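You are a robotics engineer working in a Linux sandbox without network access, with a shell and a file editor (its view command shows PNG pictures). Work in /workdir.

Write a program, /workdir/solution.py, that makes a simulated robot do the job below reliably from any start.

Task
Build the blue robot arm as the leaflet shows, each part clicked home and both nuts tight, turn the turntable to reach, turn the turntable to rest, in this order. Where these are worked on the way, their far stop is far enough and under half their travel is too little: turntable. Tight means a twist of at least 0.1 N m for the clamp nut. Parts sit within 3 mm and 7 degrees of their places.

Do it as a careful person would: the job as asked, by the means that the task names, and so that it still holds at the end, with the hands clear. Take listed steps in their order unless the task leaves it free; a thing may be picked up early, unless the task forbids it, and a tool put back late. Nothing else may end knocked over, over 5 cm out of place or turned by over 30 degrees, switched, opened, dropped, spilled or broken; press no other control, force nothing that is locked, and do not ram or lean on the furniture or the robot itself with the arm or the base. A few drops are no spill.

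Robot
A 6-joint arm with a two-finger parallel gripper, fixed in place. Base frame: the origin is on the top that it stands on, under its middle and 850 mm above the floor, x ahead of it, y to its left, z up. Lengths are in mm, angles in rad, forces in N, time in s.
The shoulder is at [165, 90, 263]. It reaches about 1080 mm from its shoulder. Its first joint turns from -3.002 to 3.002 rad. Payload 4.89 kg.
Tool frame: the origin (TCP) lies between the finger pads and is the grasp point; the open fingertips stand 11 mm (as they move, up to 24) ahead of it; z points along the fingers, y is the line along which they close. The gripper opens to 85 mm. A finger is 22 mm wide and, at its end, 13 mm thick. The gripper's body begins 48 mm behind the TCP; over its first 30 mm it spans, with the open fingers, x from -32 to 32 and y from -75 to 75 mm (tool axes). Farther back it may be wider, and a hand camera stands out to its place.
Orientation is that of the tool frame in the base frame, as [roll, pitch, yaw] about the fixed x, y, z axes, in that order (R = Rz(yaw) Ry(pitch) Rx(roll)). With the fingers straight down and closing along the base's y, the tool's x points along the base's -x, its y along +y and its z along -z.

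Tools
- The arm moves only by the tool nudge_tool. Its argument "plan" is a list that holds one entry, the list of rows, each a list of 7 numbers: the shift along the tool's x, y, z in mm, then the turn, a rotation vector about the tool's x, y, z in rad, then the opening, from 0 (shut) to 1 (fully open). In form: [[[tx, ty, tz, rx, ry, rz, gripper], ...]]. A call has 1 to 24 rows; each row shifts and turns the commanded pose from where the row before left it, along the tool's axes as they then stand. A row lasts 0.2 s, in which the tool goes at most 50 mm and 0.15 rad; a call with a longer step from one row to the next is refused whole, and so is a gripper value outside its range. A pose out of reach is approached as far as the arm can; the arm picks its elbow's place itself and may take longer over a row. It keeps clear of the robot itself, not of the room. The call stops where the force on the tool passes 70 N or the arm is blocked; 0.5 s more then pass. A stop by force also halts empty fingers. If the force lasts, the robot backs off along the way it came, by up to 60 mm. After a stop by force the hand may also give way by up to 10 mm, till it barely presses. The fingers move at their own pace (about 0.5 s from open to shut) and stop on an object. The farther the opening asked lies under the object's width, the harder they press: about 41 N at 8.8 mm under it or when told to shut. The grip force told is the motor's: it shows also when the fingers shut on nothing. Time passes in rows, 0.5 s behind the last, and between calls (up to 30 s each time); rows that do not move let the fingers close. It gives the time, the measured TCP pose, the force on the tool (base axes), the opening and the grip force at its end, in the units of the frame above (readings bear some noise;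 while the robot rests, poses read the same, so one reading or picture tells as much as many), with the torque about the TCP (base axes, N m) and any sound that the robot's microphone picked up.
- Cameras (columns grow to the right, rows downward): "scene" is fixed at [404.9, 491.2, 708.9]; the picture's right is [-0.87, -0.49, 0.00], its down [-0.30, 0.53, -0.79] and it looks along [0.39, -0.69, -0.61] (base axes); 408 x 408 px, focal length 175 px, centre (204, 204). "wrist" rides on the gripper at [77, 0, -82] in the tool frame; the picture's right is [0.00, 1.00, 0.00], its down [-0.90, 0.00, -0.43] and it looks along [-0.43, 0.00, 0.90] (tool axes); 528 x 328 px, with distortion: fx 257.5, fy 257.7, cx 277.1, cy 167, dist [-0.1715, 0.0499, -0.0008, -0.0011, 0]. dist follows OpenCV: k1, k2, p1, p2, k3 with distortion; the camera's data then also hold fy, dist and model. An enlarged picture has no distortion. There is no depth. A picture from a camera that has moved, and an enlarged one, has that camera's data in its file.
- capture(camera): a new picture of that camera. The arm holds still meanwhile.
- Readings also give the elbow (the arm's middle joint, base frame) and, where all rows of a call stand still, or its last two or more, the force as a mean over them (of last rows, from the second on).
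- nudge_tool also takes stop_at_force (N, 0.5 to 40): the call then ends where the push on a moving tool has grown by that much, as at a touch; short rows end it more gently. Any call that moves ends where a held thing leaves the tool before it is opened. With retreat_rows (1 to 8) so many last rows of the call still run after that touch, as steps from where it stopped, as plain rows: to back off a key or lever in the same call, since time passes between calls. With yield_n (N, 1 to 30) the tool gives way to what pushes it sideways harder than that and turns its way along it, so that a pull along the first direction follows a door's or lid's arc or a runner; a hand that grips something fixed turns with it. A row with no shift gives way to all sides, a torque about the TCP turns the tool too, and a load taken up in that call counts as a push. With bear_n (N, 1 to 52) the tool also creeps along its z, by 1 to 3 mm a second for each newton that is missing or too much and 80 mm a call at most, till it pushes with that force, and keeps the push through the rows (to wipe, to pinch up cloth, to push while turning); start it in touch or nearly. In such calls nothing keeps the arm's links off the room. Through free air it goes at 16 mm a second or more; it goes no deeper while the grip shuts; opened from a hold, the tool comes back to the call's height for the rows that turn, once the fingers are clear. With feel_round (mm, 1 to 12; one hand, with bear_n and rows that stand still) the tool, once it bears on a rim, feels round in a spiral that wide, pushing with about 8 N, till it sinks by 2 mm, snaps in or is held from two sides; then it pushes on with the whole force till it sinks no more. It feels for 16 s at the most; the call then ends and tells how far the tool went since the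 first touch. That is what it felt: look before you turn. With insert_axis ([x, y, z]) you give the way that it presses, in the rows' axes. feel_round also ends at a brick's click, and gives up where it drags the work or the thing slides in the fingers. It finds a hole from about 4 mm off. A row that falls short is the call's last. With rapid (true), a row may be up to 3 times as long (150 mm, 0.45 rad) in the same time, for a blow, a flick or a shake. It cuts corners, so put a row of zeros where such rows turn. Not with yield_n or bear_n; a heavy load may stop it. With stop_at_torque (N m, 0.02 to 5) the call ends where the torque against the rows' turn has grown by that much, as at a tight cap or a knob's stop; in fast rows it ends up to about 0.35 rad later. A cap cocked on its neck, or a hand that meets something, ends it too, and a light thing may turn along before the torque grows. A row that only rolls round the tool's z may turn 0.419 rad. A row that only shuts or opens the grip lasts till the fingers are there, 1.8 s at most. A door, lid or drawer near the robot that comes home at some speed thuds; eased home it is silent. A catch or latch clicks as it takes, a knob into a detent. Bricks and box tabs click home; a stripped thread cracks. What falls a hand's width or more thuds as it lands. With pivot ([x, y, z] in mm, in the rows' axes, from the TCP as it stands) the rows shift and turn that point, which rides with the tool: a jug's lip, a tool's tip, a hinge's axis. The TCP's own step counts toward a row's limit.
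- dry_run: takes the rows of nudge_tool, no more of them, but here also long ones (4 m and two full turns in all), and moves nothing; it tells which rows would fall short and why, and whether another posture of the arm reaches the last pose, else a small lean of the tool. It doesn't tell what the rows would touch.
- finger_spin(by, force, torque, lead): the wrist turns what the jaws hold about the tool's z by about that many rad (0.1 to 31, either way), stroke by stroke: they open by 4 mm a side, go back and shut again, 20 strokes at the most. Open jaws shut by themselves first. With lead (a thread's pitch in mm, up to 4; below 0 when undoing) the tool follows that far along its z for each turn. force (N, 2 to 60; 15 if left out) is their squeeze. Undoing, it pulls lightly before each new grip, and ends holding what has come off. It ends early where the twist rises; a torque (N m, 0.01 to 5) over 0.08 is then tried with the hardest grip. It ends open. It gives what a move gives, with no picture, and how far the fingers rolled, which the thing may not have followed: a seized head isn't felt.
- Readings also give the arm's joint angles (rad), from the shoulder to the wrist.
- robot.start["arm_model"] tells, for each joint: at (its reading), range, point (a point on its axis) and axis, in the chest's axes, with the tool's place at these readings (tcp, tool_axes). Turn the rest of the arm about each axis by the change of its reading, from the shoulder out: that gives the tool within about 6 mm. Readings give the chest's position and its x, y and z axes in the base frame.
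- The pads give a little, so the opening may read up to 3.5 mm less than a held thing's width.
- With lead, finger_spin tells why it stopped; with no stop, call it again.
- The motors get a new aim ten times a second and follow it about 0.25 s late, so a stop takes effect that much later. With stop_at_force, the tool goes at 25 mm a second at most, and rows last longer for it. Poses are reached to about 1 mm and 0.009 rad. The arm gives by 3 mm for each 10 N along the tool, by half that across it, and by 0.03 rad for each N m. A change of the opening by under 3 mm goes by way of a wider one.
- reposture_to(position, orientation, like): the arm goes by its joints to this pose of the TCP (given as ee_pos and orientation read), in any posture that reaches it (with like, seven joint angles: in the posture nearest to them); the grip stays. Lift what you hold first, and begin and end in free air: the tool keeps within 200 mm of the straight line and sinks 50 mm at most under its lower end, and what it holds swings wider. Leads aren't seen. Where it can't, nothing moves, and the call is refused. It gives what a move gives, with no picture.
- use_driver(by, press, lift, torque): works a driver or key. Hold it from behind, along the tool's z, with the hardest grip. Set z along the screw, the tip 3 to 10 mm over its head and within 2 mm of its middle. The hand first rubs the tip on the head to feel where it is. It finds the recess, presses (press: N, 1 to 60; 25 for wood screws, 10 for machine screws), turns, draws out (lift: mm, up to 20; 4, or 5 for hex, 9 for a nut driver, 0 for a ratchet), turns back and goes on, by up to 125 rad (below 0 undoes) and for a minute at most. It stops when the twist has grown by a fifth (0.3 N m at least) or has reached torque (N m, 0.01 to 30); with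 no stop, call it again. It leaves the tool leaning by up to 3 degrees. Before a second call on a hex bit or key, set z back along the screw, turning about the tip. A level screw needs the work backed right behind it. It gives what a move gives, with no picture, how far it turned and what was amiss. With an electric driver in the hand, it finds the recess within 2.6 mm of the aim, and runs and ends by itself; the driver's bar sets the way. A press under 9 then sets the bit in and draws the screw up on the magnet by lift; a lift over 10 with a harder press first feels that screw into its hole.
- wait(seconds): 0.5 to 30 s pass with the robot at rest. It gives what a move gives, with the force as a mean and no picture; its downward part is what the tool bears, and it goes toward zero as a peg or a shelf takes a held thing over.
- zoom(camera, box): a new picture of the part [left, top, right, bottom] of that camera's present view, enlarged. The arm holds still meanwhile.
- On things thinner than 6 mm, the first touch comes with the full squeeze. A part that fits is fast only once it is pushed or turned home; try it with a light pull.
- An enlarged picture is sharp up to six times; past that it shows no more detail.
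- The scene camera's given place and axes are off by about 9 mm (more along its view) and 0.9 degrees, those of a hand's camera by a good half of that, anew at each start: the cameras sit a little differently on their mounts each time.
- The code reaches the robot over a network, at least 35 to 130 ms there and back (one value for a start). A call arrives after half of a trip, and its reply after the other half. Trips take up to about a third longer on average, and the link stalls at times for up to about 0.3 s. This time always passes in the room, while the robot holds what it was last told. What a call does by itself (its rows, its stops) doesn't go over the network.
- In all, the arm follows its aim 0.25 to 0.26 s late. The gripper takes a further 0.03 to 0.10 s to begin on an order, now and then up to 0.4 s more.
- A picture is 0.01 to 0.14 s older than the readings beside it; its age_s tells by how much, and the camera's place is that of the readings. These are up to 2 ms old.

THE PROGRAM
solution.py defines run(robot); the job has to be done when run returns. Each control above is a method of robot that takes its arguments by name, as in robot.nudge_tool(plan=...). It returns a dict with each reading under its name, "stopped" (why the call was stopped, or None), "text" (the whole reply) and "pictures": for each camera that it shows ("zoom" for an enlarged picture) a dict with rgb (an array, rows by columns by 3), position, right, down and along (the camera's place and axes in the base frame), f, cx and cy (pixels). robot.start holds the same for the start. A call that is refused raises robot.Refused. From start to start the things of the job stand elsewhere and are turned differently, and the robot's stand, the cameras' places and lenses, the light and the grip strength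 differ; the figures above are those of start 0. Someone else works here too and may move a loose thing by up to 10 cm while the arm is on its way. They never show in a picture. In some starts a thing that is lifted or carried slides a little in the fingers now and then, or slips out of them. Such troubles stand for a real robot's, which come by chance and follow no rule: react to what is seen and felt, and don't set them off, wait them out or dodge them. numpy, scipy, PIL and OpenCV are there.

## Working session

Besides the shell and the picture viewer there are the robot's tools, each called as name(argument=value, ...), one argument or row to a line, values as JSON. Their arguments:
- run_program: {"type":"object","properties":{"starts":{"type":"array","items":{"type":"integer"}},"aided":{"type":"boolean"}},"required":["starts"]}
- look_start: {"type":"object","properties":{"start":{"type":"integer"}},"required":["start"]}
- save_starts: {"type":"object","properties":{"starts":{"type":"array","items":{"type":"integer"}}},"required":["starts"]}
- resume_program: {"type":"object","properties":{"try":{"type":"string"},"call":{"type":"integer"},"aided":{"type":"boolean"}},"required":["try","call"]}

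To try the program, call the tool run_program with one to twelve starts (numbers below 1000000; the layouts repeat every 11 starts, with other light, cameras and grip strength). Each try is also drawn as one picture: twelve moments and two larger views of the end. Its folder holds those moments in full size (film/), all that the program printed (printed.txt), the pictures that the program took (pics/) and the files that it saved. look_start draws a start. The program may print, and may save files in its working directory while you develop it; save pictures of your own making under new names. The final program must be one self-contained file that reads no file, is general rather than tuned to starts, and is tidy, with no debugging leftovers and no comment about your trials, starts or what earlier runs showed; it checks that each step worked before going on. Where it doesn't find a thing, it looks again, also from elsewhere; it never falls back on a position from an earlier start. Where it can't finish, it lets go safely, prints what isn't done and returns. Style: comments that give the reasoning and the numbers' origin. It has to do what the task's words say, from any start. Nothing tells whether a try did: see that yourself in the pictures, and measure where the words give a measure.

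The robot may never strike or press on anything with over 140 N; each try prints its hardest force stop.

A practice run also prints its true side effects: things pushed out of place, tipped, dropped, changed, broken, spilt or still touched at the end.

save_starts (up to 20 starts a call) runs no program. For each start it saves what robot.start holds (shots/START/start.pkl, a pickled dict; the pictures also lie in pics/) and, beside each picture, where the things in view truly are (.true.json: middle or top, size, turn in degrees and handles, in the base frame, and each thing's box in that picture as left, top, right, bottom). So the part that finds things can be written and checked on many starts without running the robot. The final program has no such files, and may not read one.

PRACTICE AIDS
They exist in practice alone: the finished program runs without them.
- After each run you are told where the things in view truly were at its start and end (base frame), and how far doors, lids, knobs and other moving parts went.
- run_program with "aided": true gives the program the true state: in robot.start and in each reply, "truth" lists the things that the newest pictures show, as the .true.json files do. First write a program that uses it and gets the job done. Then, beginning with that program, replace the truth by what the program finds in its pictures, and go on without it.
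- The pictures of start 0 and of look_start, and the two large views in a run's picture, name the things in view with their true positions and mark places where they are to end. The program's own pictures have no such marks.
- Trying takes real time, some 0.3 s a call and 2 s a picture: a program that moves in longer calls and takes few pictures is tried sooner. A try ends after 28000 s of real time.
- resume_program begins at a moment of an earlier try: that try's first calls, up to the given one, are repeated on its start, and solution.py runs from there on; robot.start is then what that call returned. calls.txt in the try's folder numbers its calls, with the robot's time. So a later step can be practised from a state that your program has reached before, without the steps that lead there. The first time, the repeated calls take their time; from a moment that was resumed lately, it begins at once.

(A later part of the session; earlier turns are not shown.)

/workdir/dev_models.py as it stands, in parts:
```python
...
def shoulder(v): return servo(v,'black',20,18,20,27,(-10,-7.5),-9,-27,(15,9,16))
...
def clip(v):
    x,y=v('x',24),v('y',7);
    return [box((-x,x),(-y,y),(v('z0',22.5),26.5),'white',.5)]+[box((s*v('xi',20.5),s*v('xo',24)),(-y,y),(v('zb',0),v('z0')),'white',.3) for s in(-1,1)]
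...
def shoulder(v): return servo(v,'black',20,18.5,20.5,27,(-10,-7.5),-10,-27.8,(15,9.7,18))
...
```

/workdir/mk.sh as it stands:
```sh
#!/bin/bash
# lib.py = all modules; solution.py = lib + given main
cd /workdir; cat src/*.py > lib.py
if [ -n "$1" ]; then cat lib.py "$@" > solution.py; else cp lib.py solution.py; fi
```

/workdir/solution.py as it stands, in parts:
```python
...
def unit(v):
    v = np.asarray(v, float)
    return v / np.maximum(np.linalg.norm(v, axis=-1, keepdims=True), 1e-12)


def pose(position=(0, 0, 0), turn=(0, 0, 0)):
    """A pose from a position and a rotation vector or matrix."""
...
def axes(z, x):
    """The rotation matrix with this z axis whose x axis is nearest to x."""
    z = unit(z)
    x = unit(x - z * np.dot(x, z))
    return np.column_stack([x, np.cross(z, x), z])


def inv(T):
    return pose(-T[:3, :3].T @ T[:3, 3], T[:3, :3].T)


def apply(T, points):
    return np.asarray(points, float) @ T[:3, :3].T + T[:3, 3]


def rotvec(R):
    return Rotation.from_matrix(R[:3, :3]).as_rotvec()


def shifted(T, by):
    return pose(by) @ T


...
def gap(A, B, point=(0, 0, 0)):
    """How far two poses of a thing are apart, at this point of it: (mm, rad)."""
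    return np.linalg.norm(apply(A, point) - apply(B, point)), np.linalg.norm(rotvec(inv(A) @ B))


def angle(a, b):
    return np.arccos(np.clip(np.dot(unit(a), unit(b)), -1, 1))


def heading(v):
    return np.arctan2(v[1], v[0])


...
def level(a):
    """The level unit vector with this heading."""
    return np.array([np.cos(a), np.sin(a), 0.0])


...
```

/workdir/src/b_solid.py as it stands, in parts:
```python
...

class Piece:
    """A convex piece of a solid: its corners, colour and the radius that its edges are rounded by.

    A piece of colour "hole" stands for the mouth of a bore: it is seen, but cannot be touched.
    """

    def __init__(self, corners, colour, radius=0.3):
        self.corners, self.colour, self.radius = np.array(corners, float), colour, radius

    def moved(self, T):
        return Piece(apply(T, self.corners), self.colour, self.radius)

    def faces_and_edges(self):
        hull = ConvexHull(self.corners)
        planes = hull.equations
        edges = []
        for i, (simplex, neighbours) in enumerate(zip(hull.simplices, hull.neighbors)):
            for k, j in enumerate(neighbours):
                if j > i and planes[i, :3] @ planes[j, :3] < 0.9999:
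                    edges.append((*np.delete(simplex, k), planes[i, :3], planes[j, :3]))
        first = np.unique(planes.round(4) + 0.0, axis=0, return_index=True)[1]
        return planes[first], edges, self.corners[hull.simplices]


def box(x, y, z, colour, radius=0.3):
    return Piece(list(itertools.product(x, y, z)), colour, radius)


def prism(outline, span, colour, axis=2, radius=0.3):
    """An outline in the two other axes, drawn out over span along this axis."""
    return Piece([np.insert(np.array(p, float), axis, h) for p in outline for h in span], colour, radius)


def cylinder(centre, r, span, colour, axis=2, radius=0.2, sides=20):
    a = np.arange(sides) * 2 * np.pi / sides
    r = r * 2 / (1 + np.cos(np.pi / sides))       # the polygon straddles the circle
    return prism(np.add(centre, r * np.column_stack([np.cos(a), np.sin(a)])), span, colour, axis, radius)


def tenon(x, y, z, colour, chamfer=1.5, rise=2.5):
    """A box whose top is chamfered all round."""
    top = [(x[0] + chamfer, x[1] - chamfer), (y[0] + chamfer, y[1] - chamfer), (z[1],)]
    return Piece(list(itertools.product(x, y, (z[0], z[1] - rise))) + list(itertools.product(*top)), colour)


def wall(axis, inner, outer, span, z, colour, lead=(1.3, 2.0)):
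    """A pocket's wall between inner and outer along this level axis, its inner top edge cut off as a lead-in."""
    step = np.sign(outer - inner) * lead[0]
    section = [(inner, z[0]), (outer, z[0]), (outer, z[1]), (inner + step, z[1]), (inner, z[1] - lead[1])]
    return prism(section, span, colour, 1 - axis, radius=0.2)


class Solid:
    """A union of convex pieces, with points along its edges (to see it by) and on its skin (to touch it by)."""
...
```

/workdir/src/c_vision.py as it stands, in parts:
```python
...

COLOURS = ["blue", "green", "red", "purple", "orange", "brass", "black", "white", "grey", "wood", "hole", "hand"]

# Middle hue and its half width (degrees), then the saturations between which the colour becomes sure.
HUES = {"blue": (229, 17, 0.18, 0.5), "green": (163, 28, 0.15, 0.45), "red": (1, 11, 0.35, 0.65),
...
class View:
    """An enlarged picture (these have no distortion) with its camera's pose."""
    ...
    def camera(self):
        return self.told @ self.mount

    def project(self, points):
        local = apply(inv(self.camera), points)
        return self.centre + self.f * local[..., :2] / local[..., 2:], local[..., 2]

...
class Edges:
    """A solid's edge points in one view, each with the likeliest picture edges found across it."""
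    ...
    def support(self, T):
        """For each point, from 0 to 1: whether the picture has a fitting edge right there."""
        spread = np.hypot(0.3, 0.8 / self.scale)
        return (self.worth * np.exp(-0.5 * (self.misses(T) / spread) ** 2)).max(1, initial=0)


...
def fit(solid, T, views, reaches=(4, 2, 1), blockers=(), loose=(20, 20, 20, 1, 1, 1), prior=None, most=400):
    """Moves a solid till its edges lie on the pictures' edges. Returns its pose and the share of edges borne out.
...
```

View /workdir/m.png

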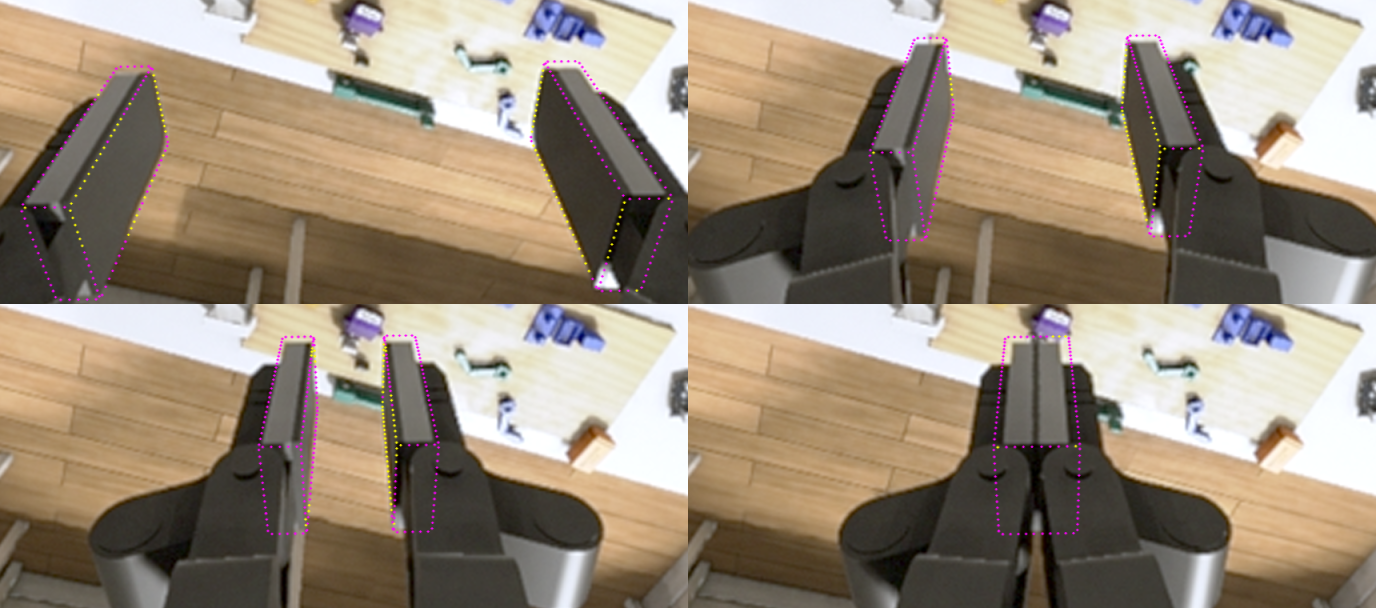

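```bash
cd /workdir
python3 - <<'E'
s=open('/workdir/src/c_vision.py').read()
i=s.index('COLOURS = [');j=s.index('# Middle hue')
col=s[i:j]; s=s[:i]+s[j:]
open('/workdir/src/c_vision.py','w').write(s)
s=open('/workdir/src/b_solid.py').read()
s=s.replace('class Piece:',col+'\nclass Piece:')
open('/workdir/src/b_solid.py','w').write(s)
E
cat > src/d_kit.py <<'E'
# ---------------------------------------------------------------- the kit
# All sizes are measured on the kit itself. Each part is drawn as it sits in the leaflet: z up, the servo horns
# facing -y, the arm pointing along -x, and the origin at its foot (under its socket, if it has one).

SIDES = (-1, 1)
BOARD_TOP = 8.0           # the plywood parts board's thickness
DECK = 68.5               # the turntable's top
STUD = (34.0, 16.1)       # the studs stand at plus and minus this x
POST_TOP = 88.4           # the clamp bar lies on the posts under the studs


def span(half, middle=0.0):
    return middle - half, middle + half


def pocket(middle, inner, outer, z, colour):
    """Four walls round a pocket, from their inner and outer half sizes."""
    x, y = middle
    return ([wall(0, x + s * inner[0], x + s * outer[0], span(outer[1], y), z, colour) for s in SIDES]
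            + [wall(1, y + s * inner[1], y + s * outer[1], span(inner[0], x), z, colour) for s in SIDES])


def cradle(x, inner, outer, back, slot, front, z):
    """A servo's seat: a back wall, and side walls with a slot for its lugs."""
    return ([wall(1, *back, span(inner, x), z, "blue")]
            + [wall(0, x + s * inner, x + s * outer, y, z, "blue")
               for s in SIDES for y in ((slot[1], back[1]), (front, slot[0]))])


def socket(colour):
    """The block that goes over a 16 x 6 mm tenon."""
    return [box(span(11.9), span(6.9), (0, 21.9), colour, 0.5), box(span(9), span(4), (-0.05, 1), "hole", 0)]


def servo(colour, half, height, lugs, label, shaft, shoulder):
    """A lying servo with its lugs, its label and its white horn, whose tenon points up from shoulder."""
    x, y = shaft
    return [box(span(half[0]), span(half[1]), (0, height), colour, 0.7),
            box(span(lugs[0]), span(1.15, lugs[1]), (1.1, height - 1.2), colour, 0.4),
            box(span(label[0]), span(4.15, label[1]), (height - 1, height + 0.05), "white", 0),
            cylinder((x, height / 2), 5.5, (-half[1] - 2, -half[1]), colour, 1, sides=12),
            cylinder((x, height / 2), 7, span(3.9, y), "white", 1, sides=16),
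            box(span(11, x), span(3.9, y), (height / 2 + 0.2, shoulder), "white", 0.7),
            tenon(span(8.05, x), span(3.05, y), (shoulder, shoulder + 17.4), "white")]


def claw_finger(colour, side):
    """side is 1 for the finger at the front, which bends out towards -y, and -1 for its mirror image."""
    def mirrored(points):
        return [(x, side * y) for x, y in points]

    return ([box((4.2 * s, 7.9 * s), span(7.9), (0, 11.9), colour) for s in SIDES]
            + [box(span(4.2), (4.2 * s, 7.9 * s), (0, 11.9), colour) for s in SIDES]
            + [prism(mirrored([(-7, 2.8), (-7, -7.7), (-30, -18.2), (-33.2, -10.2)]), (0, 10.1), colour, radius=0.5),
               prism(mirrored([(-30.7, -14.8), (-32.7, -17.9), (-58, -3.3), (-58, 4.8), (-50.3, 4.8)]),
                     (0, 10.1), colour, radius=0.5),
               box((-57.8, -49.3), (4.8 * side, 5.9 * side), (0.5, 9.6), "black", 0),
               box(span(6), (7.9 * side, 10.5 * side), (0, 5), colour)])


def base_pieces():
    screws = [cylinder((x, 55.4 * s), 2.6, (8, 9.4), "grey", radius=0, sides=10) for x in (-89.4, 121.2) for s in SIDES]
    return ([box((-99.6, 131.6), span(65.8), (0, 9), "white", 1), cylinder((0, 0), 47.8, (9, 62), "white", sides=28),
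             box(span(28, 97.6), span(19.8, -22.1), (9, 12), "black"),
             box(span(19.3, 98), span(2.2, -9), (12, 21), "black"), box(span(14.3, 98), span(2.2, -35), (12, 21), "black")]
            + [cylinder((98.2 + 12 * s, 31.9), 2.7, (8, 9.1), "brass", radius=0, sides=12) for s in SIDES]
            + pocket((98.2, 31.9), (26.6, 15.5), (30, 18.8), (9, 17.9), "white") + screws)


def turntable_pieces():
    return ([cylinder((0, 0), 47.7, (63.1, DECK), "blue", sides=48),
             prism([(-47.8, 0), (-37.8, 5.3), (-37.8, -5.3)], (DECK - 1, DECK + 0.05), "white", radius=0)]
            + cradle(0, 20.5, 24, (27.5, 31), (-2.4, 1.2), -10.8, (DECK, 78.7))
            + [cylinder((s * STUD[0], STUD[1]), 6.45, (DECK, POST_TOP), "blue", radius=0.6) for s in SIDES]
            + [cylinder((s * STUD[0], STUD[1]), 2.55, (POST_TOP, 102.8), "grey", radius=0.6, sides=12) for s in SIDES])


SHAPES = {
    "base": base_pieces(),
    "turntable": turntable_pieces(),
    "battery pack": [box(span(25.85), span(14.85), (0, 21.7), "orange", 1.5),
                     box((19.6, 22), span(14.95), (-0.1, 21.8), "black", 1.5)],
    "control board": [box(span(27), span(17.9), (8, 9.5), "black", 0), box((15.1, 28.9), span(5.95), (9.5, 19.7), "grey", 0.4),
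                      box(span(17), span(0.4, 13), (0, 8), "hand", 0), box(span(12), span(0.4, -13), (0, 8), "hand", 0)]
    + [cylinder((-20, 4.5 * s), 3.2, (9.5, 16.5), "grey", sides=12) for s in SIDES],
    "shoulder servo": servo("black", (19.75, 18.35), 20.2, (26.85, -8.75), (15.1, 13.8), (-10, -27.85), 20.8),
    "clamp bar": [box(span(42.9), span(7.95), (0, 7.8), "blue")]
    + [cylinder((s * STUD[0], 0), 3.1, (-0.05, 7.85), "hole", radius=0, sides=16) for s in SIDES],
    "clamp nut": [cylinder((0, 0), 8.35, (3.8, 12.8), "brass", radius=0.4), cylinder((0, 0), 5.4, (0, 3.8), "brass", sides=16),
                  cylinder((0, 0), 2.8, (-0.05, 12.85), "hole", radius=0, sides=12)],
    "upper arm": socket("blue") + cradle(-11.5, 16.4, 19.9, (28.9, 32.5), (7.2, 10.2), -0.9, (101.1, 109))
    + [prism([(-11.9, 21.9), (11.9, 21.9), (3.3, 96.1), (-26.7, 96.1)], span(3.9), "blue", 1),
       prism([(-2.5, 21.9), (2.5, 21.9), (-9, 96.1), (-14, 96.1)], (3.9, 7), "blue", 1),
       prism([(7, 71), (7, 96.1), (27.9, 96.1)], span(3, -11.6), "blue", 0),
       box(span(19.9, -11.5), (-3.8, 32.5), (96.1, 101.1), "blue", 0.6)],
    "elbow servo": servo("purple", (15.65, 14.8), 17, (22.85, -5), (12.1, 10.55), (-7.95, -24.25), 17.5),
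    "servo clip": [box(span(24.1), span(6.95), (22, 26), "white", 0.5)]
    + [box((20.5 * s, 24.2 * s), span(6.95), (0, 22), "white") for s in SIDES],
    "forearm": socket("green") + [box((-101, 0), span(2.9), (0.4, 21.8), "green", 0.5),
                                  box(span(10.8, -101), span(6.9), (0.3, 21.8), "green", 0.7),
                                  tenon(span(8, -101), span(2.95), (21.8, 39.3), "green")],
    "claw plate": socket("blue") + pocket((-26.05, 0), (6.4, 11.9), (9.5, 15), (4.4, 12.7), "blue")
    + [box((-40, -11.9), span(13), (0, 4.4), "blue", 0.7), box((-63.7, -40), span(24.8), (0, 4.4), "blue", 1)]
    + [tenon(span(4, -53.05), span(4, 12 * s), (4.4, 19.9), "blue", rise=2) for s in SIDES],
    "claw servo": [box(span(5.95), span(11.35), (0, 21.3), "red", 0.6), box(span(5.95), span(16), (15.2, 17.6), "red", 0.4),
                   cylinder((0, -5.55), 5.4, (21.3, 26), "red", radius=0.5, sides=16),
                   cylinder((0, -5.55), 5.15, (26, 29.4), "white", radius=0.5, sides=16),
                   cylinder((0, 1.4), 2.8, (21.3, 25), "red", radius=0.6, sides=12)],
    "green claw finger": claw_finger("green", 1),
    "blue claw finger": claw_finger("blue", -1),
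}
SOLIDS = {name: Solid(pieces) for name, pieces in SHAPES.items()}


E
cat > src/e_arm.py <<'E'
# ---------------------------------------------------------------- the robot
# Link lengths and ranges are those of robot.start["arm_model"]; the hand's sizes are those given for it.

FIRST_AXIS = np.array([60.0, 0.0, 263.0])       # where the first joint's axis meets the shoulder's
UPPER, LOWER, SIDE, WRIST, TOOL = 425.0, 392.0, 134.0, 100.0, 242.0
STRETCH = UPPER + LOWER - 5                     # the elbow stays a little bent, or it moves badly
ROLL = 2.97                                     # the last joint ends at 3.05
FULL = 85.0                                     # the widest opening
CAMERA = pose((77.0, 0.0, -81.3), axes((-0.43, 0.0, 0.903), Y))


def wrist_of(position, z):
    """For a TCP and a tool axis: the wrist's middle, and the arm plane's outward and sideways directions."""
    middle = position - TOOL * z
    d = middle - FIRST_AXIS
    turn = heading(d) - np.arcsin(min(1.0, SIDE / np.hypot(d[0], d[1])))
    return middle, level(turn), level(turn + np.pi / 2)


def roll_of(T):
    """The last joint's angle at a tool pose."""
    z = T[:3, 2]
    zero = unit(np.cross(wrist_of(T[:3, 3], z)[2], z))
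    return np.arctan2(z @ np.cross(zero, T[:3, 0]), zero @ T[:3, 0])


def tool_pose(position, z, roll):
    z = unit(z)
    zero = np.cross(wrist_of(position, z)[2], z)
    return pose(position, axes(z, zero)) @ pose(turn=Z * roll)


def links(T):
    """Points down the middle of the wrist and the lower arm at a tool pose, or None if it is out of reach."""
    z = T[:3, 2]
    middle, outward, sideways = wrist_of(T[:3, 3], z)
    link = middle - WRIST * unit(np.cross(z, sideways))
    r, h = (link - FIRST_AXIS) @ outward, link[2] - FIRST_AXIS[2]
    d = np.hypot(r, h)
    if not 200 < d < STRETCH or r < 120 or abs(z @ sideways) > 0.93 or abs(roll_of(T)) > ROLL:
        return None
    lean = np.arctan2(r, h) - np.arccos((UPPER ** 2 + d ** 2 - LOWER ** 2) / (2 * UPPER * d))
    elbow = FIRST_AXIS + UPPER * (np.sin(lean) * outward + np.cos(lean) * Z)
    end = link - SIDE * sideways
    return np.array([T[:3, 3] - 150 * z, middle, link, end, 0.7 * end + 0.3 * elbow, 0.4 * end + 0.6 * elbow])


def fingertip(width):
    """How far the fingertips stand ahead of the TCP: they swing on 57.5 mm links, from 11 mm (open) to 24."""
    return np.sqrt(57.5 ** 2 - (width / 2 - 5.7) ** 2) - 33.3


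def hand_boxes(width):
    """The hand as boxes in the tool frame, as rows of lower and upper corners: first the fingers, then the body."""
    tip, w = fingertip(width), width / 2
    half = [[-11, w, tip - 38, 11, w + 7, tip],                       # pad
            [-8, w + 7, tip - 38, 8, w + 13.5, tip - 1],              # finger
            [-14, w + 2, tip - 58, 14, w + 17, tip - 33],             # its joint
            [-9, w + 15, tip - 60, 9, w + 33, tip - 42],              # its heel
            [-20, 5, -85, 20, w + 10, tip - 52],                      # its link
            [-14, 55, -95, 14, 77, -32]]                              # the outer coupler
    other = [[a, -e, c, d, -b, f] for a, b, c, d, e, f in half]
    body = [[-32, -75, -100, 32, 75, -48], [-45, -45, -160, 45, 45, -70], [-65, -20, -150, -40, 20, -85],
            [40, -20, -125, 105, 20, -68]]                            # the last is the camera on its bracket
    return np.array([b for pair in zip(half, other) for b in pair] + body, float).reshape(-1, 2, 3)


def hand_solid(width):
    """The fingers, as far as they hide things from the hand's camera."""
    return Solid([box(*b.T, "hand") for b in hand_boxes(width)[:10]], spacing=50)


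class Stuck(Exception):
    """A step did not work out; the message says what was seen or felt."""


class Robot:
    """The robot's calls, in terms of poses."""

    def __init__(self, robot):
        self.robot = robot
        self.aim = FULL                   # the opening that is asked for
        self.mount = np.eye(4)            # the camera's true pose in its told one
        self.white = np.full(3, 200.0)    # how the white bench reads in the hand's camera
        self.heard = []
        self.note(robot.start)
        self.lens = robot.start["pictures"]["wrist"]

    def note(self, reply):
        self.reply = reply
        self.T = pose(reply["ee_pos"], Rotation.from_euler("xyz", reply["orientation"]).as_matrix())
        self.width = reply["width"]
        self.force = np.array(reply["wrist_force"], float)
        self.torque = np.array(reply["ft_torque"], float)
        self.stopped = reply["stopped"]
        return reply

    def call(self, name, **arguments):
        return self.note(getattr(self.robot, name)(**arguments))

    def send(self, poses, start=None, **options):
        """One call whose rows go through these tool poses."""
        rows, last = [], self.T if start is None else start
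        for T in poses:
            step = inv(last) @ T
            rows.append([*map(float, step[:3, 3]), *map(float, rotvec(step)), float(np.clip(self.aim / FULL, 0, 1))])
            last = T
        return self.call("nudge_tool", plan=[rows], **options)

    @staticmethod
    def between(A, B, step=45.0, turn=0.13):
        """Poses from A to B: straight for the TCP, and rolling the way that the last joint allows."""
        far, tilt = np.linalg.norm(B[:3, 3] - A[:3, 3]), angle(A[:3, 2], B[:3, 2])
        first, last = roll_of(A), roll_of(B)
        count = max(1, int(max(far / step, np.hypot(tilt, last - first) / turn)))
        while True:
            poses = [tool_pose(A[:3, 3] + t * (B[:3, 3] - A[:3, 3]), A[:3, 2] + t * (B[:3, 2] - A[:3, 2]),
                               first + t * (last - first)) for t in np.arange(1, count + 1) / count]
            gaps = np.array([gap(P, Q) for P, Q in zip([A] + poses, poses)])
            if np.all(gaps <= (step, turn)):
                return poses
            count += 1

    def follow(self, poses, **options):
        """Goes through the poses; tells whether it got to the end without a stop."""
        for i in range(0, len(poses), 24):
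            self.send(poses[i:i + 24], **options)
            if self.stopped:
                return False
        return True

    def move(self, *goals, step=45.0, turn=0.13, **options):
        poses = []
        for A, B in zip((self.T,) + goals, goals):
            poses += self.between(A, B, step, turn)
        return self.follow(poses, **options)

    def settle(self, goal, point=(0, 0, 0), within=(0.3, 0.004)):
        """A pose is reached to about 1 mm only, but it is read to 0.1 mm: corrects till this point is on it."""
        for _ in range(5):
            if np.all(np.less(gap(self.T, goal, point), within)):
                break
            if not self.move(goal):
                break
        return gap(self.T, goal, point)

    def open(self, width):
        self.aim = width
        self.send([self.T])

    def look(self, point, size, frame=np.eye(4)):
        """An enlarged picture about size mm high with this point in its middle, as far as the camera sees it."""
        lens = self.lens
        local = apply(inv(self.T @ CAMERA @ self.mount), point)
        flat = local[:2] / local[2]
        r2 = min(flat @ flat, 1.5)
        middle = np.array([lens["cx"], lens["cy"]]) + lens["f"] * flat * (1 + lens["dist"][0] * r2 + lens["dist"][1] * r2 ** 2)
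        whole = np.array(lens["rgb"].shape[1::-1], float)
        half = whole / 2 * np.clip(size * lens["f"] / local[2] / whole[1], 1 / 6, 1)
        middle = np.clip(middle, half, whole - half)
        picture = self.robot.zoom(camera="wrist", box=[float(v) for v in (*(middle - half), *(middle + half))])
        view = View(picture["pictures"]["zoom"], self.mount, self.white, frame)
        view.hand = hand_solid(self.width), inv(frame) @ self.T
        return view


E
cat > x_common.py <<'E'
import time,pickle
np.set_printoptions(suppress=True,precision=2,linewidth=200)
def P0(t,rpy): return pose(t,Rotation.from_euler('xyz',rpy,degrees=True).as_matrix())
KNOWN={'base':P0((868.5,204.6,0),(0,0,.05)),'battery pack':P0((918.35,-79.25,8),(0,0,80.9)),'control board':P0((995.2,20.9,0),(0,0,-62.07)),'clamp bar':P0((699.55,70.75,8),(0,0,-2.9)),
'clamp nut':P0((540.5,4.7,8),(0,0,0)),'nut2':P0((1073.6,-26,0),(0,0,0)),'elbow servo':P0((601.45,-3.32,8),(0,0,-4.9)),'shoulder servo':P0((607,95.9,6.7),(11.94,-8.72,-144.07)),'servo clip':P0((468.8,-47.95,4.4),(0.6,-9.64,8.76)),
'forearm':P0((611.04,-100.35,0),(0,0,179.62)),'claw plate':P0((837.5,56.7,8),(0,0,3.04)),'claw servo':P0((706.83,112.55,0),(0,0,-155.9)),'green claw finger':P0((768.58,-14.27,8),(0,0,-3.8)),'upper arm':P0((452.2,28.76,11.74),(89.92,-.25,153.07)),
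'blue claw finger':P0((809,-78,14),(0,0,131))@pose(-SOLIDS['blue claw finger'].centre)}
def show(T): return '%s %s'%(T[:3,3],Rotation.from_matrix(T[:3,:3]).as_euler('xyz',degrees=True))
class Dev(Robot):
    n=0
    def call(s,name,**a):
        t=time.time();r=super().call(name,**a)
        extra=[l for l in r['text'].split('\n') if l.split(':')[0] not in('time','ee_pos','orientation','wrist_force','ft_torque','width','grasp_force','joint angles','elbow',"joints allow a turn about the tool's z of",'chest position','chest axes')]
        if s.verbose or extra: print('  %.1f'%r['time'],name[:6],{k:v for k,v in a.items() if k!='plan'},s.T[:3,3],'F',s.force,'M',s.torque,'w',s.width,r['grasp_force'],extra,'rt%.1f'%(time.time()-t))
        return r
    verbose=False
    def look(s,*a,**k):
        v=super().look(*a,**k); v.tool=s.T; pickle.dump((v.rgb.astype(np.float16),v.f,v.centre,v.told,v.mount,v.hand[1],s.width,s.T),open('v%03d.pkl'%Dev.n,'wb')); v.n=Dev.n; Dev.n+=1
        return v
def overlay(view,items,name):
    im=(255*np.clip(view.rgb[...,::-1]*.85,0,1)**.6).astype(np.uint8).copy()
    for solid,T in items:
        e=Edges(solid,T,view,1,[],700)
        if len(e.points):
            for p,s in zip(view.project(apply(T,e.points))[0],e.support(T)): cv2.circle(im,tuple(int(k) for k in p*16),14,(0,255,255) if s>.3 else (255,0,255),-1,cv2.LINE_AA,4)
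    cv2.imwrite(name+'.png',im)
def grasp(point,close,approach,width,depth):
    z=unit(approach);y=unit(close)
    return pose(np.array(point)+z*(depth-fingertip(width)),np.column_stack([np.cross(y,z),y,z]))
def up(T,h): return shifted(T,Z*h)
def back(T,h): return T@pose(-Z*h)
def travel(r,G,h=150):
    r.move(up(r.T,max(0,h-r.T[2,3])),up(G,max(0,h-G[2,3])),G)
def pick(r,name,G,width,P=None,h=150):
    P=KNOWN[name] if P is None else P
    r.aim=min(FULL,width+16); travel(r,back(P@G,90),h); r.settle(back(P@G,90),within=(1,.01))
    v=r.look(apply(P,SOLIDS[name].centre),SOLIDS[name].reach*2.2); P2,s=fit(SOLIDS[name],P,[v],(3,1.5,1),loose=(5,5,.5,.03,.03,.2)); print(name,'seen',show(P2),s,'cam',show(inv(r.T)@v.told))
    r.move(back(P2@G,12)); print('settle',r.settle(back(P2@G,12))); r.move(P2@G,stop_at_force=8); print('settle',r.settle(P2@G))
    r.open(0); print('gripped',r.width,r.reply['grasp_force'],r.force); H=inv(r.T)@P2
    r.move(up(r.T,40),step=20)
    return inhand(r,name,H)
def inhand(r,name,H):
    S=SOLIDS[name];v=r.look(apply(r.T@H,S.centre),min(S.reach*2.2,90),r.T)
    H2,s=fit(S,H,[v],(3,1.5,1),loose=(2,2,2,.03,.1,.03)); print('in hand',s,'moved',apply(H2,S.centre)-apply(H,S.centre),np.degrees(rotvec(H2@inv(H))),'w',r.width); overlay(v,[(S,H2)],'o%03d'%v.n)
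    return H2
def place(r,name,H,seat,drop,h=150,push=20,width=None):
    G=seat@inv(H); travel(r,up(G,drop+15),h); H=inhand(r,name,H); G=seat@inv(H)
    r.move(up(G,drop+3)); print('settle',r.settle(up(G,drop+3),H[:3,3]))
    r.verbose=True
    for f in(5,8,8,8,8):
        r.move(shifted(r.T,-Z*((r.T@H)[2,3]-seat[2,3]+5)),step=3,stop_at_force=f); print('   rel',show(inv(seat)@r.T@H))
        if 'click' in r.reply['text'] or r.force[2]>push: break
    r.open(r.width+10); r.move(up(r.T,25),step=10); r.verbose=False
    r.move(up(r.T,50)); S=SOLIDS[name]
    v=r.look(apply(seat,S.centre),S.reach*2.4);T,s=fit(S,seat,[v],(3,1.5,1),loose=(2,2,2,.1,.1,.1)); print('seated',s,show(inv(seat)@T)); overlay(v,[(S,T)],'o%03d'%v.n)
    return T
def start(robot):
    r=Dev(robot); r.mount=pose([0.844,2.011,-2.755],[-0.00468,0.0099,0.0104]); r.white=np.array([215,205,190.]); return r
def choose(name,seat,*a):
    P=KNOWN[name]
    for sg in(1,-1):
        G=grasp(a[0],np.array(a[1])*sg,*a[2:])
        if links(P@G) is not None and links(seat@G) is not None: return G
    print('no grasp',name,roll_of(P@G),roll_of(seat@G)); return G
E
cat > x1.py <<'E'
def run(robot):
    r=start(robot); B=KNOWN['base']
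    n='battery pack'; seat=B@pose((98.2,31.9,9)); G=choose(n,seat,(0,0,21.7),Y,(.2,0,-1),29.7,9)
    H=pick(r,n,G,29.7); place(r,n,H,seat,9)
    n='control board'; seat=B@pose((98,-22,13)); G=choose(n,seat,(0,0,9.5),Y,(.25,0,-1),35.8,5)
    H=pick(r,n,G,35.8); place(r,n,H,seat,8)
    n='shoulder servo'; seat=B@pose((0,8.2,DECK)); G=choose(n,seat,(14,0,20.2),Y,(0,0,-1),36.7,8.5)
    H=pick(r,n,G,36.7); place(r,n,H,seat,10.2)
    n='clamp bar'; seat=B@pose((0,16.1,POST_TOP)); G=choose(n,seat,(0,0,7.8),Y,(0,0,-1),15.9,6)
    H=pick(r,n,G,15.9); place(r,n,H,seat,14.4,push=10)
E
./mk.sh x_common.py x1.py; python3 -c "
import time;t=time.time()
import solution;print(time.time()-t)"
```

```text
0.9146637916564941
```

run_program(
  starts=[0],
  aided=true,
)

```text
start 0: the program ran to its end; ended at 152 s after 141 calls; force stops 0; side effects: none; picture: runs/008_start0/film.png
truly, at the start (base frame, mm): robot arm base middle [885.0, 205.0, 31.0], turned 0.0 degrees; clamp bar middle [700.0, 71.0, 12.0], turned -3.0 degrees; control board middle [996.0, 20.0, 10.0], turned -62.0 degrees; battery pack middle [919.0, -79.0, 19.0], turned 81.0 degrees; shoulder servo middle [604.0, 106.0, 24.0], turned -144.0 degrees; clamp nut middle [1074.0, -26.0, 7.0], turned -64.0 degrees; clamp nut middle [541.0, 5.0, 15.0], turned 59.0 degrees; upper arm middle [486.0, 73.0, 25.0], turned 153.0 degrees; elbow servo middle [601.0, -9.0, 26.0], turned -5.0 degrees; servo clip middle [467.0, -48.0, 17.0], turned 9.0 degrees; forearm middle [661.0, -100.0, 20.0], turned 179.0 degrees; claw plate middle [812.0, 56.0, 19.0], turned 3.0 degrees; claw servo middle [707.0, 113.0, 15.0], turned -156.0 degrees; claw finger middle [809.0, -78.0, 14.0], turned 131.0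 degrees; claw finger middle [744.0, -17.0, 14.0], turned -4.0 degrees; turntable middle [869.0, 208.0, 68.0], turned to 0.0 degrees (shut 0.0, open 120.0)
truly, at the end (base frame, mm): robot arm base middle [885.0, 205.0, 31.0], turned 0.0 degrees; clamp bar middle [869.0, 221.0, 93.0], turned 0.0 degrees; control board middle [968.0, 183.0, 26.0], turned 0.0 degrees; battery pack middle [967.0, 237.0, 25.0], turned 0.0 degrees; shoulder servo middle [869.0, 206.0, 88.0], turned 0.0 degrees; clamp nut middle [1074.0, -26.0, 7.0], turned -64.0 degrees; upper arm middle [486.0, 73.0, 25.0], turned 153.0 degrees; elbow servo middle [601.0, -9.0, 26.0], turned -5.0 degrees; servo clip middle [467.0, -48.0, 17.0], turned 9.0 degrees; forearm middle [661.0, -100.0, 20.0], turned 179.0 degrees; claw plate middle [812.0, 56.0, 19.0], turned 3.0 degrees; claw servo middle [720.0, 133.0, 6.0], turned -26.0 degrees; claw finger middle [809.0, -78.0, 14.0], turned 131.0 degrees; claw finger middle [744.0, -17.0, 14.0], turned -4.0 degrees; turntable middle [869.0, 208.0, 68.0], turned to 0.0 degrees (shut 0.0, open 120.0); robot arm leaflet middle [642.0, 400.0, 133.0], turned -4.0 degrees
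truly, parts that move: turntable turns from 0 (shut) to 120 (open) degrees: 0 at the start, 0 to 0 on the way, 0 at the end
412618936262), np.float64(0.0067079472809847916))
  126.4 nudge_ {'stop_at_force': 8} [700.5  69.8  39.3] F [-0.5 -0.1  0.8] M [ 0.04  0.01 -0.01] w 32.2 0.0 ["stopped in row 1: the force on the tool changed by as much as was asked; the commanded pose now lies on the row's line, as far along as the tool got"] rt0.7
settle (np.float64(1.4620989276119236), np.float64(0.012002012687268604))
  131.6 nudge_ {} [699.6  71.3  33. ] F [0.3 0.5 0.4] M [-0.03 -0.02  0.  ] w 15.9 40.8 ['mean force: [-0.26, 0.01, 0.31]'] rt0.6
gripped 15.9 40.8 [0.3 0.5 0.4]
in hand 0.6056843584052857 moved [-0.64  0.18  0.69] [ 0.12 -1.66 -0.71] w 15.9
in hand 0.6201160783193466 moved [0.14 0.11 1.  ] [-0.12  0.45 -0.11] w 15.9
settle (np.float64(0.4738248147369314), np.float64(0.008387187193899056))
  143.4 nudge_ {'stop_at_force': 5} [869.4 221.4 113.9] F [ 0.  -0.9 -0.5] M [ 0.02 -0.01 -0.03] w 15.9 41.1 ["stopped in row 8: the force on the tool changed by as much as was asked; the commanded pose now lies on the row's line, as far along as the tool got"] rt1.6
   rel [ 1.18  0.04 -1.27] [-0.33 -0.3   0.12]
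  144.8 nudge_ {'stop_at_force': 8} [869.4 221.4 113.9] F [-0.5  0.2  1. ] M [-0.04 -0.04  0.02] w 15.9 40.6 ["stopped in row 2: the force on the tool changed by as much as was asked; the commanded pose now lies on the row's line, as far along as the tool got"] rt1.0
   rel [ 1.18  0.04 -1.27] [-0.33 -0.3   0.12]
  146.3 nudge_ {'stop_at_force': 8} [869.4 221.4 113.8] F [0.  0.6 0.6] M [-0.01 -0.04 -0.01] w 15.9 41.2 ["stopped in row 2: the force on the tool changed by as much as was asked; the commanded pose now lies on the row's line, as far along as the tool got"] rt1.1
   rel [ 1.18  0.04 -1.37] [-0.33 -0.3   0.12]
  147.3 nudge_ {'stop_at_force': 8} [869.5 221.4 113.8] F [-4.7 -1.7  6.5] M [-0.01 -0.12 -0.01] w 15.9 41.1 [] rt0.9
   rel [ 1.28  0.04 -1.37] [-0.33 -0.3   0.12]
  148.6 nudge_ {'stop_at_force': 8} [869.4 221.3 113.8] F [-0.7 -0.7  0.6] M [-0.02 -0.01 -0.01] w 15.9 40.2 ["stopped in row 2: the force on the tool changed by as much as was asked; the commanded pose now lies on the row's line, as far along as the tool got"] rt1.4
   rel [ 1.24 -0.06 -1.37] [-0.33 -0.42  0.12]
  149.6 nudge_ {} [868.5 220.7 113.4] F [-0.3  0.4  0.3] M [-0.02  0.01  0.  ] w 25.5 0.0 ['mean force: [-0.28, 0.22, 0.02]'] rt0.6
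  150.9 nudge_ {} [869.4 221.  138.9] F [0.4 0.3 0.4] M [-0.02  0.   -0.02] w 25.9 0.1 [] rt0.6
seated 0.5403063400134959 [ 0.07 -0.54  1.52] [-0.8   0.86 -0.26]
```

```bash
cd /workdir; sed -e "s/; the commanded pose now lies on the row's line, as far along as the tool got//; s/the force on the tool changed by as much as was asked/F/; s/np.float64//g" runs/008_start0/printed.txt | cut -c1-230 | head -75
```

```text
battery pack seen [918.51 -79.08   7.4 ] [ 0.21  0.7  80.99] 0.6155980551995746 cam [ 77.37   0.3  -81.3 ] [-25.46   0.13  89.9 ]
settle ((0.8674522162351292), (0.003957170411949224))
settle ((0.909842076513115), (0.0036300355738163106))
  16.7 nudge_ {} [918.3 -80.8  43.1] F [-0.3 -0.2  0.1] M [0.02 0.03 0.04] w 30.0 41.0 ['mean force: [-0.12, -0.12, 0.35]'] rt1.1
gripped 30.0 41.0 [-0.3 -0.2  0.1]
in hand 0.5622165541870484 moved [-0.25  0.08 -0.19] [ 0.17 -0.73 -0.07] w 30.0
in hand 0.4738030643164394 moved [-0.5  -0.38  1.02] [ 0.19 -0.64 -0.1 ] w 30.0
settle ((0.41666101152819907), (0.002147430367143709))
  29.0 nudge_ {'stop_at_force': 5} [965.3 236.7  50.5] F [ 0.9 -0.1 -2.7] M [0.   0.   0.04] w 30.0 40.4 ["stopped in row 5: F"] rt1.4
   rel [1.29 0.02 5.1 ] [ 0.16 -0.32 -0.05]
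  30.6 nudge_ {'stop_at_force': 8} [965.4 236.9  49.5] F [-0.3  0.8 -1.2] M [ 0.   -0.09  0.04] w 30.0 41.0 ["stopped in row 4: F"] rt1.1
   rel [1.58 0.25 4.12] [ 0.22 -0.61 -0.04]
  32.0 nudge_ {'stop_at_force': 8} [965.6 236.7  49.6] F [ 0.   0.3 -0.2] M [ 0.01 -0.1   0.05] w 30.0 40.7 ["stopped in row 4: F"] rt1.0
   rel [1.52 0.23 4.2 ] [ 0.5  -0.21 -0.04]
  33.3 nudge_ {'stop_at_force': 8} [965.6 236.7  49.4] F [0.3 0.6 0.1] M [0.04 0.03 0.04] w 30.0 41.0 ["stopped in row 3: F"] rt0.9
   rel [1.52 0.23 4.  ] [ 0.5  -0.21 -0.04]
  34.6 nudge_ {'stop_at_force': 8} [965.5 236.7  49.4] F [ 3.2  1.4 -0.6] M [ 0.04 -0.05  0.01] w 30.0 40.4 ["stopped in row 3: F"] rt1.3
   rel [1.49 0.23 4.  ] [ 0.5  -0.32 -0.04]
  35.7 nudge_ {} [964.6 235.8  49.2] F [ 0.1 -0.2 -0.2] M [ 0.03 -0.02 -0.02] w 40.1 0.0 ['mean force: [0.79, 0.21, 0.1]'] rt0.6
  36.9 nudge_ {} [964.2 236.6  74. ] F [ 0.3  0.1 -1.2] M [ 0.   -0.03 -0.01] w 40.1 0.1 [] rt0.5
seated 0.5453526595855317 [ 0.4  -0.14  4.04] [0.94 1.32 0.15]
control board seen [995.22  20.86  -0.02] [ -0.05   0.16 -62.13] 0.3456507416227221 cam [ 76.74  -0.35 -81.46] [-25.55  -0.02  89.91]
settle ((0.9827466644203843), (0.0045489967311014776))
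settle ((0.7365822704729446), (0.0045489967311014776))
  55.2 nudge_ {} [993.2  25.2  26.8] F [ 0.1 -0.6 -0.1] M [0.03 0.01 0.03] w 36.1 40.8 ['mean force: [0.05, 0.29, 0.29]'] rt0.8
gripped 36.1 40.8 [ 0.1 -0.6 -0.1]
in hand 0.3958858719366589 moved [-0.35  0.26  0.53] [ 0.01  0.1  -0.18] w 36.1
in hand 0.5813585190695009 moved [ 0.71 -0.21  0.58] [-0.01  0.04  0.02] w 36.1
settle ((0.8458649873365318), (0.00881014269032808))
  66.9 nudge_ {'stop_at_force': 5} [962.4 182.8  42.7] F [ 0.8  1.4 -0.8] M [ 0.05 -0.04 -0.03] w 36.1 40.5 ['heard: snap', "stopped in row 5: F"] rt1.5
   rel [ 0.67 -0.2   1.74] [-0.28  0.06 -0.24]
  68.4 nudge_ {'stop_at_force': 8} [962.3 182.8  42.6] F [ 3.3  1.  -1.1] M [ 0.07 -0.06  0.01] w 36.1 41.1 ["stopped in row 3: F"] rt1.0
   rel [ 0.59 -0.19  1.65] [-0.28  0.01 -0.12]
  69.9 nudge_ {'stop_at_force': 8} [962.3 182.8  42.6] F [ 3.8 -0.1  0. ] M [0.02 0.04 0.03] w 36.1 41.0 ["stopped in row 3: F"] rt1.0
   rel [ 0.65 -0.2   1.65] [-0.27 -0.11 -0.23]
  71.2 nudge_ {'stop_at_force': 8} [962.3 182.8  42.6] F [ 4.   1.7 -0.9] M [0.02 0.04 0.  ] w 36.1 40.3 ["stopped in row 3: F"] rt0.9
   rel [ 0.68 -0.17  1.66] [-0.21 -0.16 -0.22]
  72.7 nudge_ {'stop_at_force': 8} [962.3 182.8  42.6] F [ 3.7  1.2 -0.3] M [0.05 0.   0.03] w 36.1 40.6 ["stopped in row 3: F"] rt1.4
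   rel [ 0.68 -0.17  1.66] [-0.21 -0.16 -0.22]
  73.7 nudge_ {} [961.2 182.2  41.8] F [ 0.1 -0.5  0.6] M [0.   0.03 0.  ] w 45.7 0.0 ['mean force: [1.18, 0.38, -0.2]'] rt0.6
  75.0 nudge_ {} [961.  182.2  66.3] F [0.2 0.3 0.2] M [-0.01  0.02  0.01] w 45.7 0.1 [] rt0.5
seated 0.5537206122365292 [ 0.08 -0.09  1.9 ] [ 0.15  0.09 -0.28]
shoulder servo seen [606.99  96.51   6.73] [  10.58   -8.69 -143.86] 0.6178652194921394 cam [ 76.59   0.18 -81.29] [-25.61  -0.06  89.86]
settle ((0.2544186831933688), (0.003663692852733817))
settle ((0.802977921400551), (0.005173591485437521))
  93.3 nudge_ {} [595.9  97.   42.3] F [1.2 2.1 3.1] M [ 0.05 -0.04  0.  ] w 38.1 40.9 ['mean force: [1.19, 0.63, 1.73]'] rt1.2
gripped 38.1 40.9 [1.2 2.1 3.1]
in hand 0.5523042273664504 moved [-0.13 -0.8   0.18] [-1.05  0.99  0.7 ] w 38.1
in hand 0.5566828460136509 moved [ 0.79 -0.37 -0.11] [ 0.62 -0.4  -0.  ] w 38.1
settle ((0.7608208226454216), (0.005100855310541169))
  106.9 nudge_ {'stop_at_force': 5} [883.3 212.7 111.9] F [-0.3 -0.1 -0.6] M [-0.02  0.01 -0.02] w 38.1 40.7 ["stopped in row 5: F"] rt1.4
   rel [ 0.36 -1.13  8.73] [-0.22  0.14  0.12]
  108.7 nudge_ {'stop_at_force': 8} [882.8 213.2 103.3] F [-1.   3.1 -2. ] M [-0.03  0.03 -0.04] w 38.1 40.6 ['heard: snap', "stopped in row 5: F"] rt1.3
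   rel [-0.07 -0.6   0.1 ] [-0.22  0.03  0.01]
  109.7 nudge_ {'stop_at_force': 8} [882.8 213.2 103.3] F [-0.9  0.2  0.1] M [-0.01 -0.03 -0.03] w 38.1 41.3 ["stopped in row 2: F"] rt0.8
   rel [-0.07 -0.64  0.1 ] [-0.28  0.03  0.01]
  110.8 nudge_ {'stop_at_force': 8} [882.8 213.2 103.2] F [-0.3  0.4  0. ] M [ 0.    0.02 -0.02] w 38.1 40.4 ["stopped in row 2: F"] rt0.8
   rel [-0.14 -0.64  0.03] [-0.28  0.14  0.01]
  111.8 nudge_ {'stop_at_force': 8} [882.8 213.2 103.2] F [-0.4 -0.7  1.3] M [-0.05  0.03  0.01] w 38.1 40.7 ["stopped in row 2: F"] rt0.8
   rel [-0.14 -0.64  0.03] [-0.28  0.14  0.01]
  112.8 nudge_ {} [883.6 213.9 103.4] F [ 0.4  0.8 -0.5] M [ 0.   -0.02  0.01] w 48.0 0.1 ['mean force: [0.04, -0.07, -0.06]'] rt1.0
  114.0 nudge_ {} [884.  212.8 127.8] F [-0.8  0.7  0.4] M [ 0.   -0.01 -0.03] w 48.0 0.0 [] rt0.6
seated 0.5618425372769197 [-0.05 -0.76  1.08] [-1.07 -0.64  0.31]
clamp bar seen [699.45  70.55   7.92] [ 0.06  0.56 -2.95] 0.9054456310335209 cam [ 77.22  -0.37 -81.05] [-25.39  -0.01  89.86]
settle ((1.2812412618936262), (0.0067079472809847916))
  126.4 nudge_ {'stop_at_force': 8} [700.5  69.8  39.3] F [-0.5 -0.1  0.8] M [ 0.04  0.01 -0.01] w 32.2 0.0 ["stopped in row 1: F"] rt0.7
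settle ((1.4620989276119236), (0.012002012687268604))
  131.6 nudge_ {} [699.6  71.3  33. ] F [0.3 0.5 0.4] M [-0.03 -0.02  0.  ] w 15.9 40.8 ['mean force: [-0.26, 0.01, 0.31]'] rt0.6
gripped 15.9 40.8 [0.3 0.5 0.4]
in hand 0.6056843584052857 moved [-0.64  0.18  0.69] [ 0.12 -1.66 -0.71] w 15.9
in hand 0.6201160783193466 moved [0.14 0.11 1.  ] [-0.12  0.45 -0.11] w 15.9
settle ((0.4738248147369314), (0.008387187193899056))
  143.4 nudge_ {'stop_at_force': 5} [869.4 221.4 113.9] F [ 0.  -0.9 -0.5] M [ 0.02 -0.01 -0.03] w 15.9 41.1 ["stopped in row 8: F"] rt1.6
   rel [ 1.18  0.04 -1.27] [-0.33 -0.3   0.12]
  144.8 nudge_ {'stop_at_force': 8} [869.4 221.4 113.9] F [-0.5  0.2  1. ] M [-0.04 -0.04  0.02] w 15.9 40.6 ["stopped in row 2: F"] rt1.0
```

```bash
cd /workdir
cat > x1.py <<'E'
def run(robot):
    r=start(robot); B=KNOWN['base']; S=SOLIDS['turntable']
    G=tool_pose(np.array([860,205,150.]),-Z,0.); r.move(G); print('arr',r.T[:3,3]-G[:3,3],rotvec(r.T@inv(G))*1000)
    cmd=np.zeros(3);p0=None
    for d in [(0,0,0)]*2+[(.5,0,0)]*4+[(-.5,0,0)]*4+[(0,.5,0)]*3+[(0,-.5,0)]*3+[(0,0,-.5)]*3+[(0,0,.5)]*3+[(0,0,-5)]*3+[(0,0,15),(10,0,0),(-10,0,0),(0,10,0),(0,-10,0)]:
        r.send([shifted(r.T,d)]); cmd+=d
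        v=r.look((869,210,75),100); C=v.told@inv(CAMERA); T,s=fit(S,B,[v],(2,1),loose=(3,3,.01,.0001,.0001,.0001))
        if p0 is None: p0=r.T
        print(cmd,'ee',r.T[:3,3]-p0[:3,3]-cmd,(rotvec(r.T@inv(p0))*1000).round(1),'cam',C[:3,3]-p0[:3,3]-cmd,(rotvec(C@inv(p0))*1000).round(1),'obj',T[:2,3]-B[:2,3])
E
./mk.sh x_common.py x1.py
```

```text
(no output)
```

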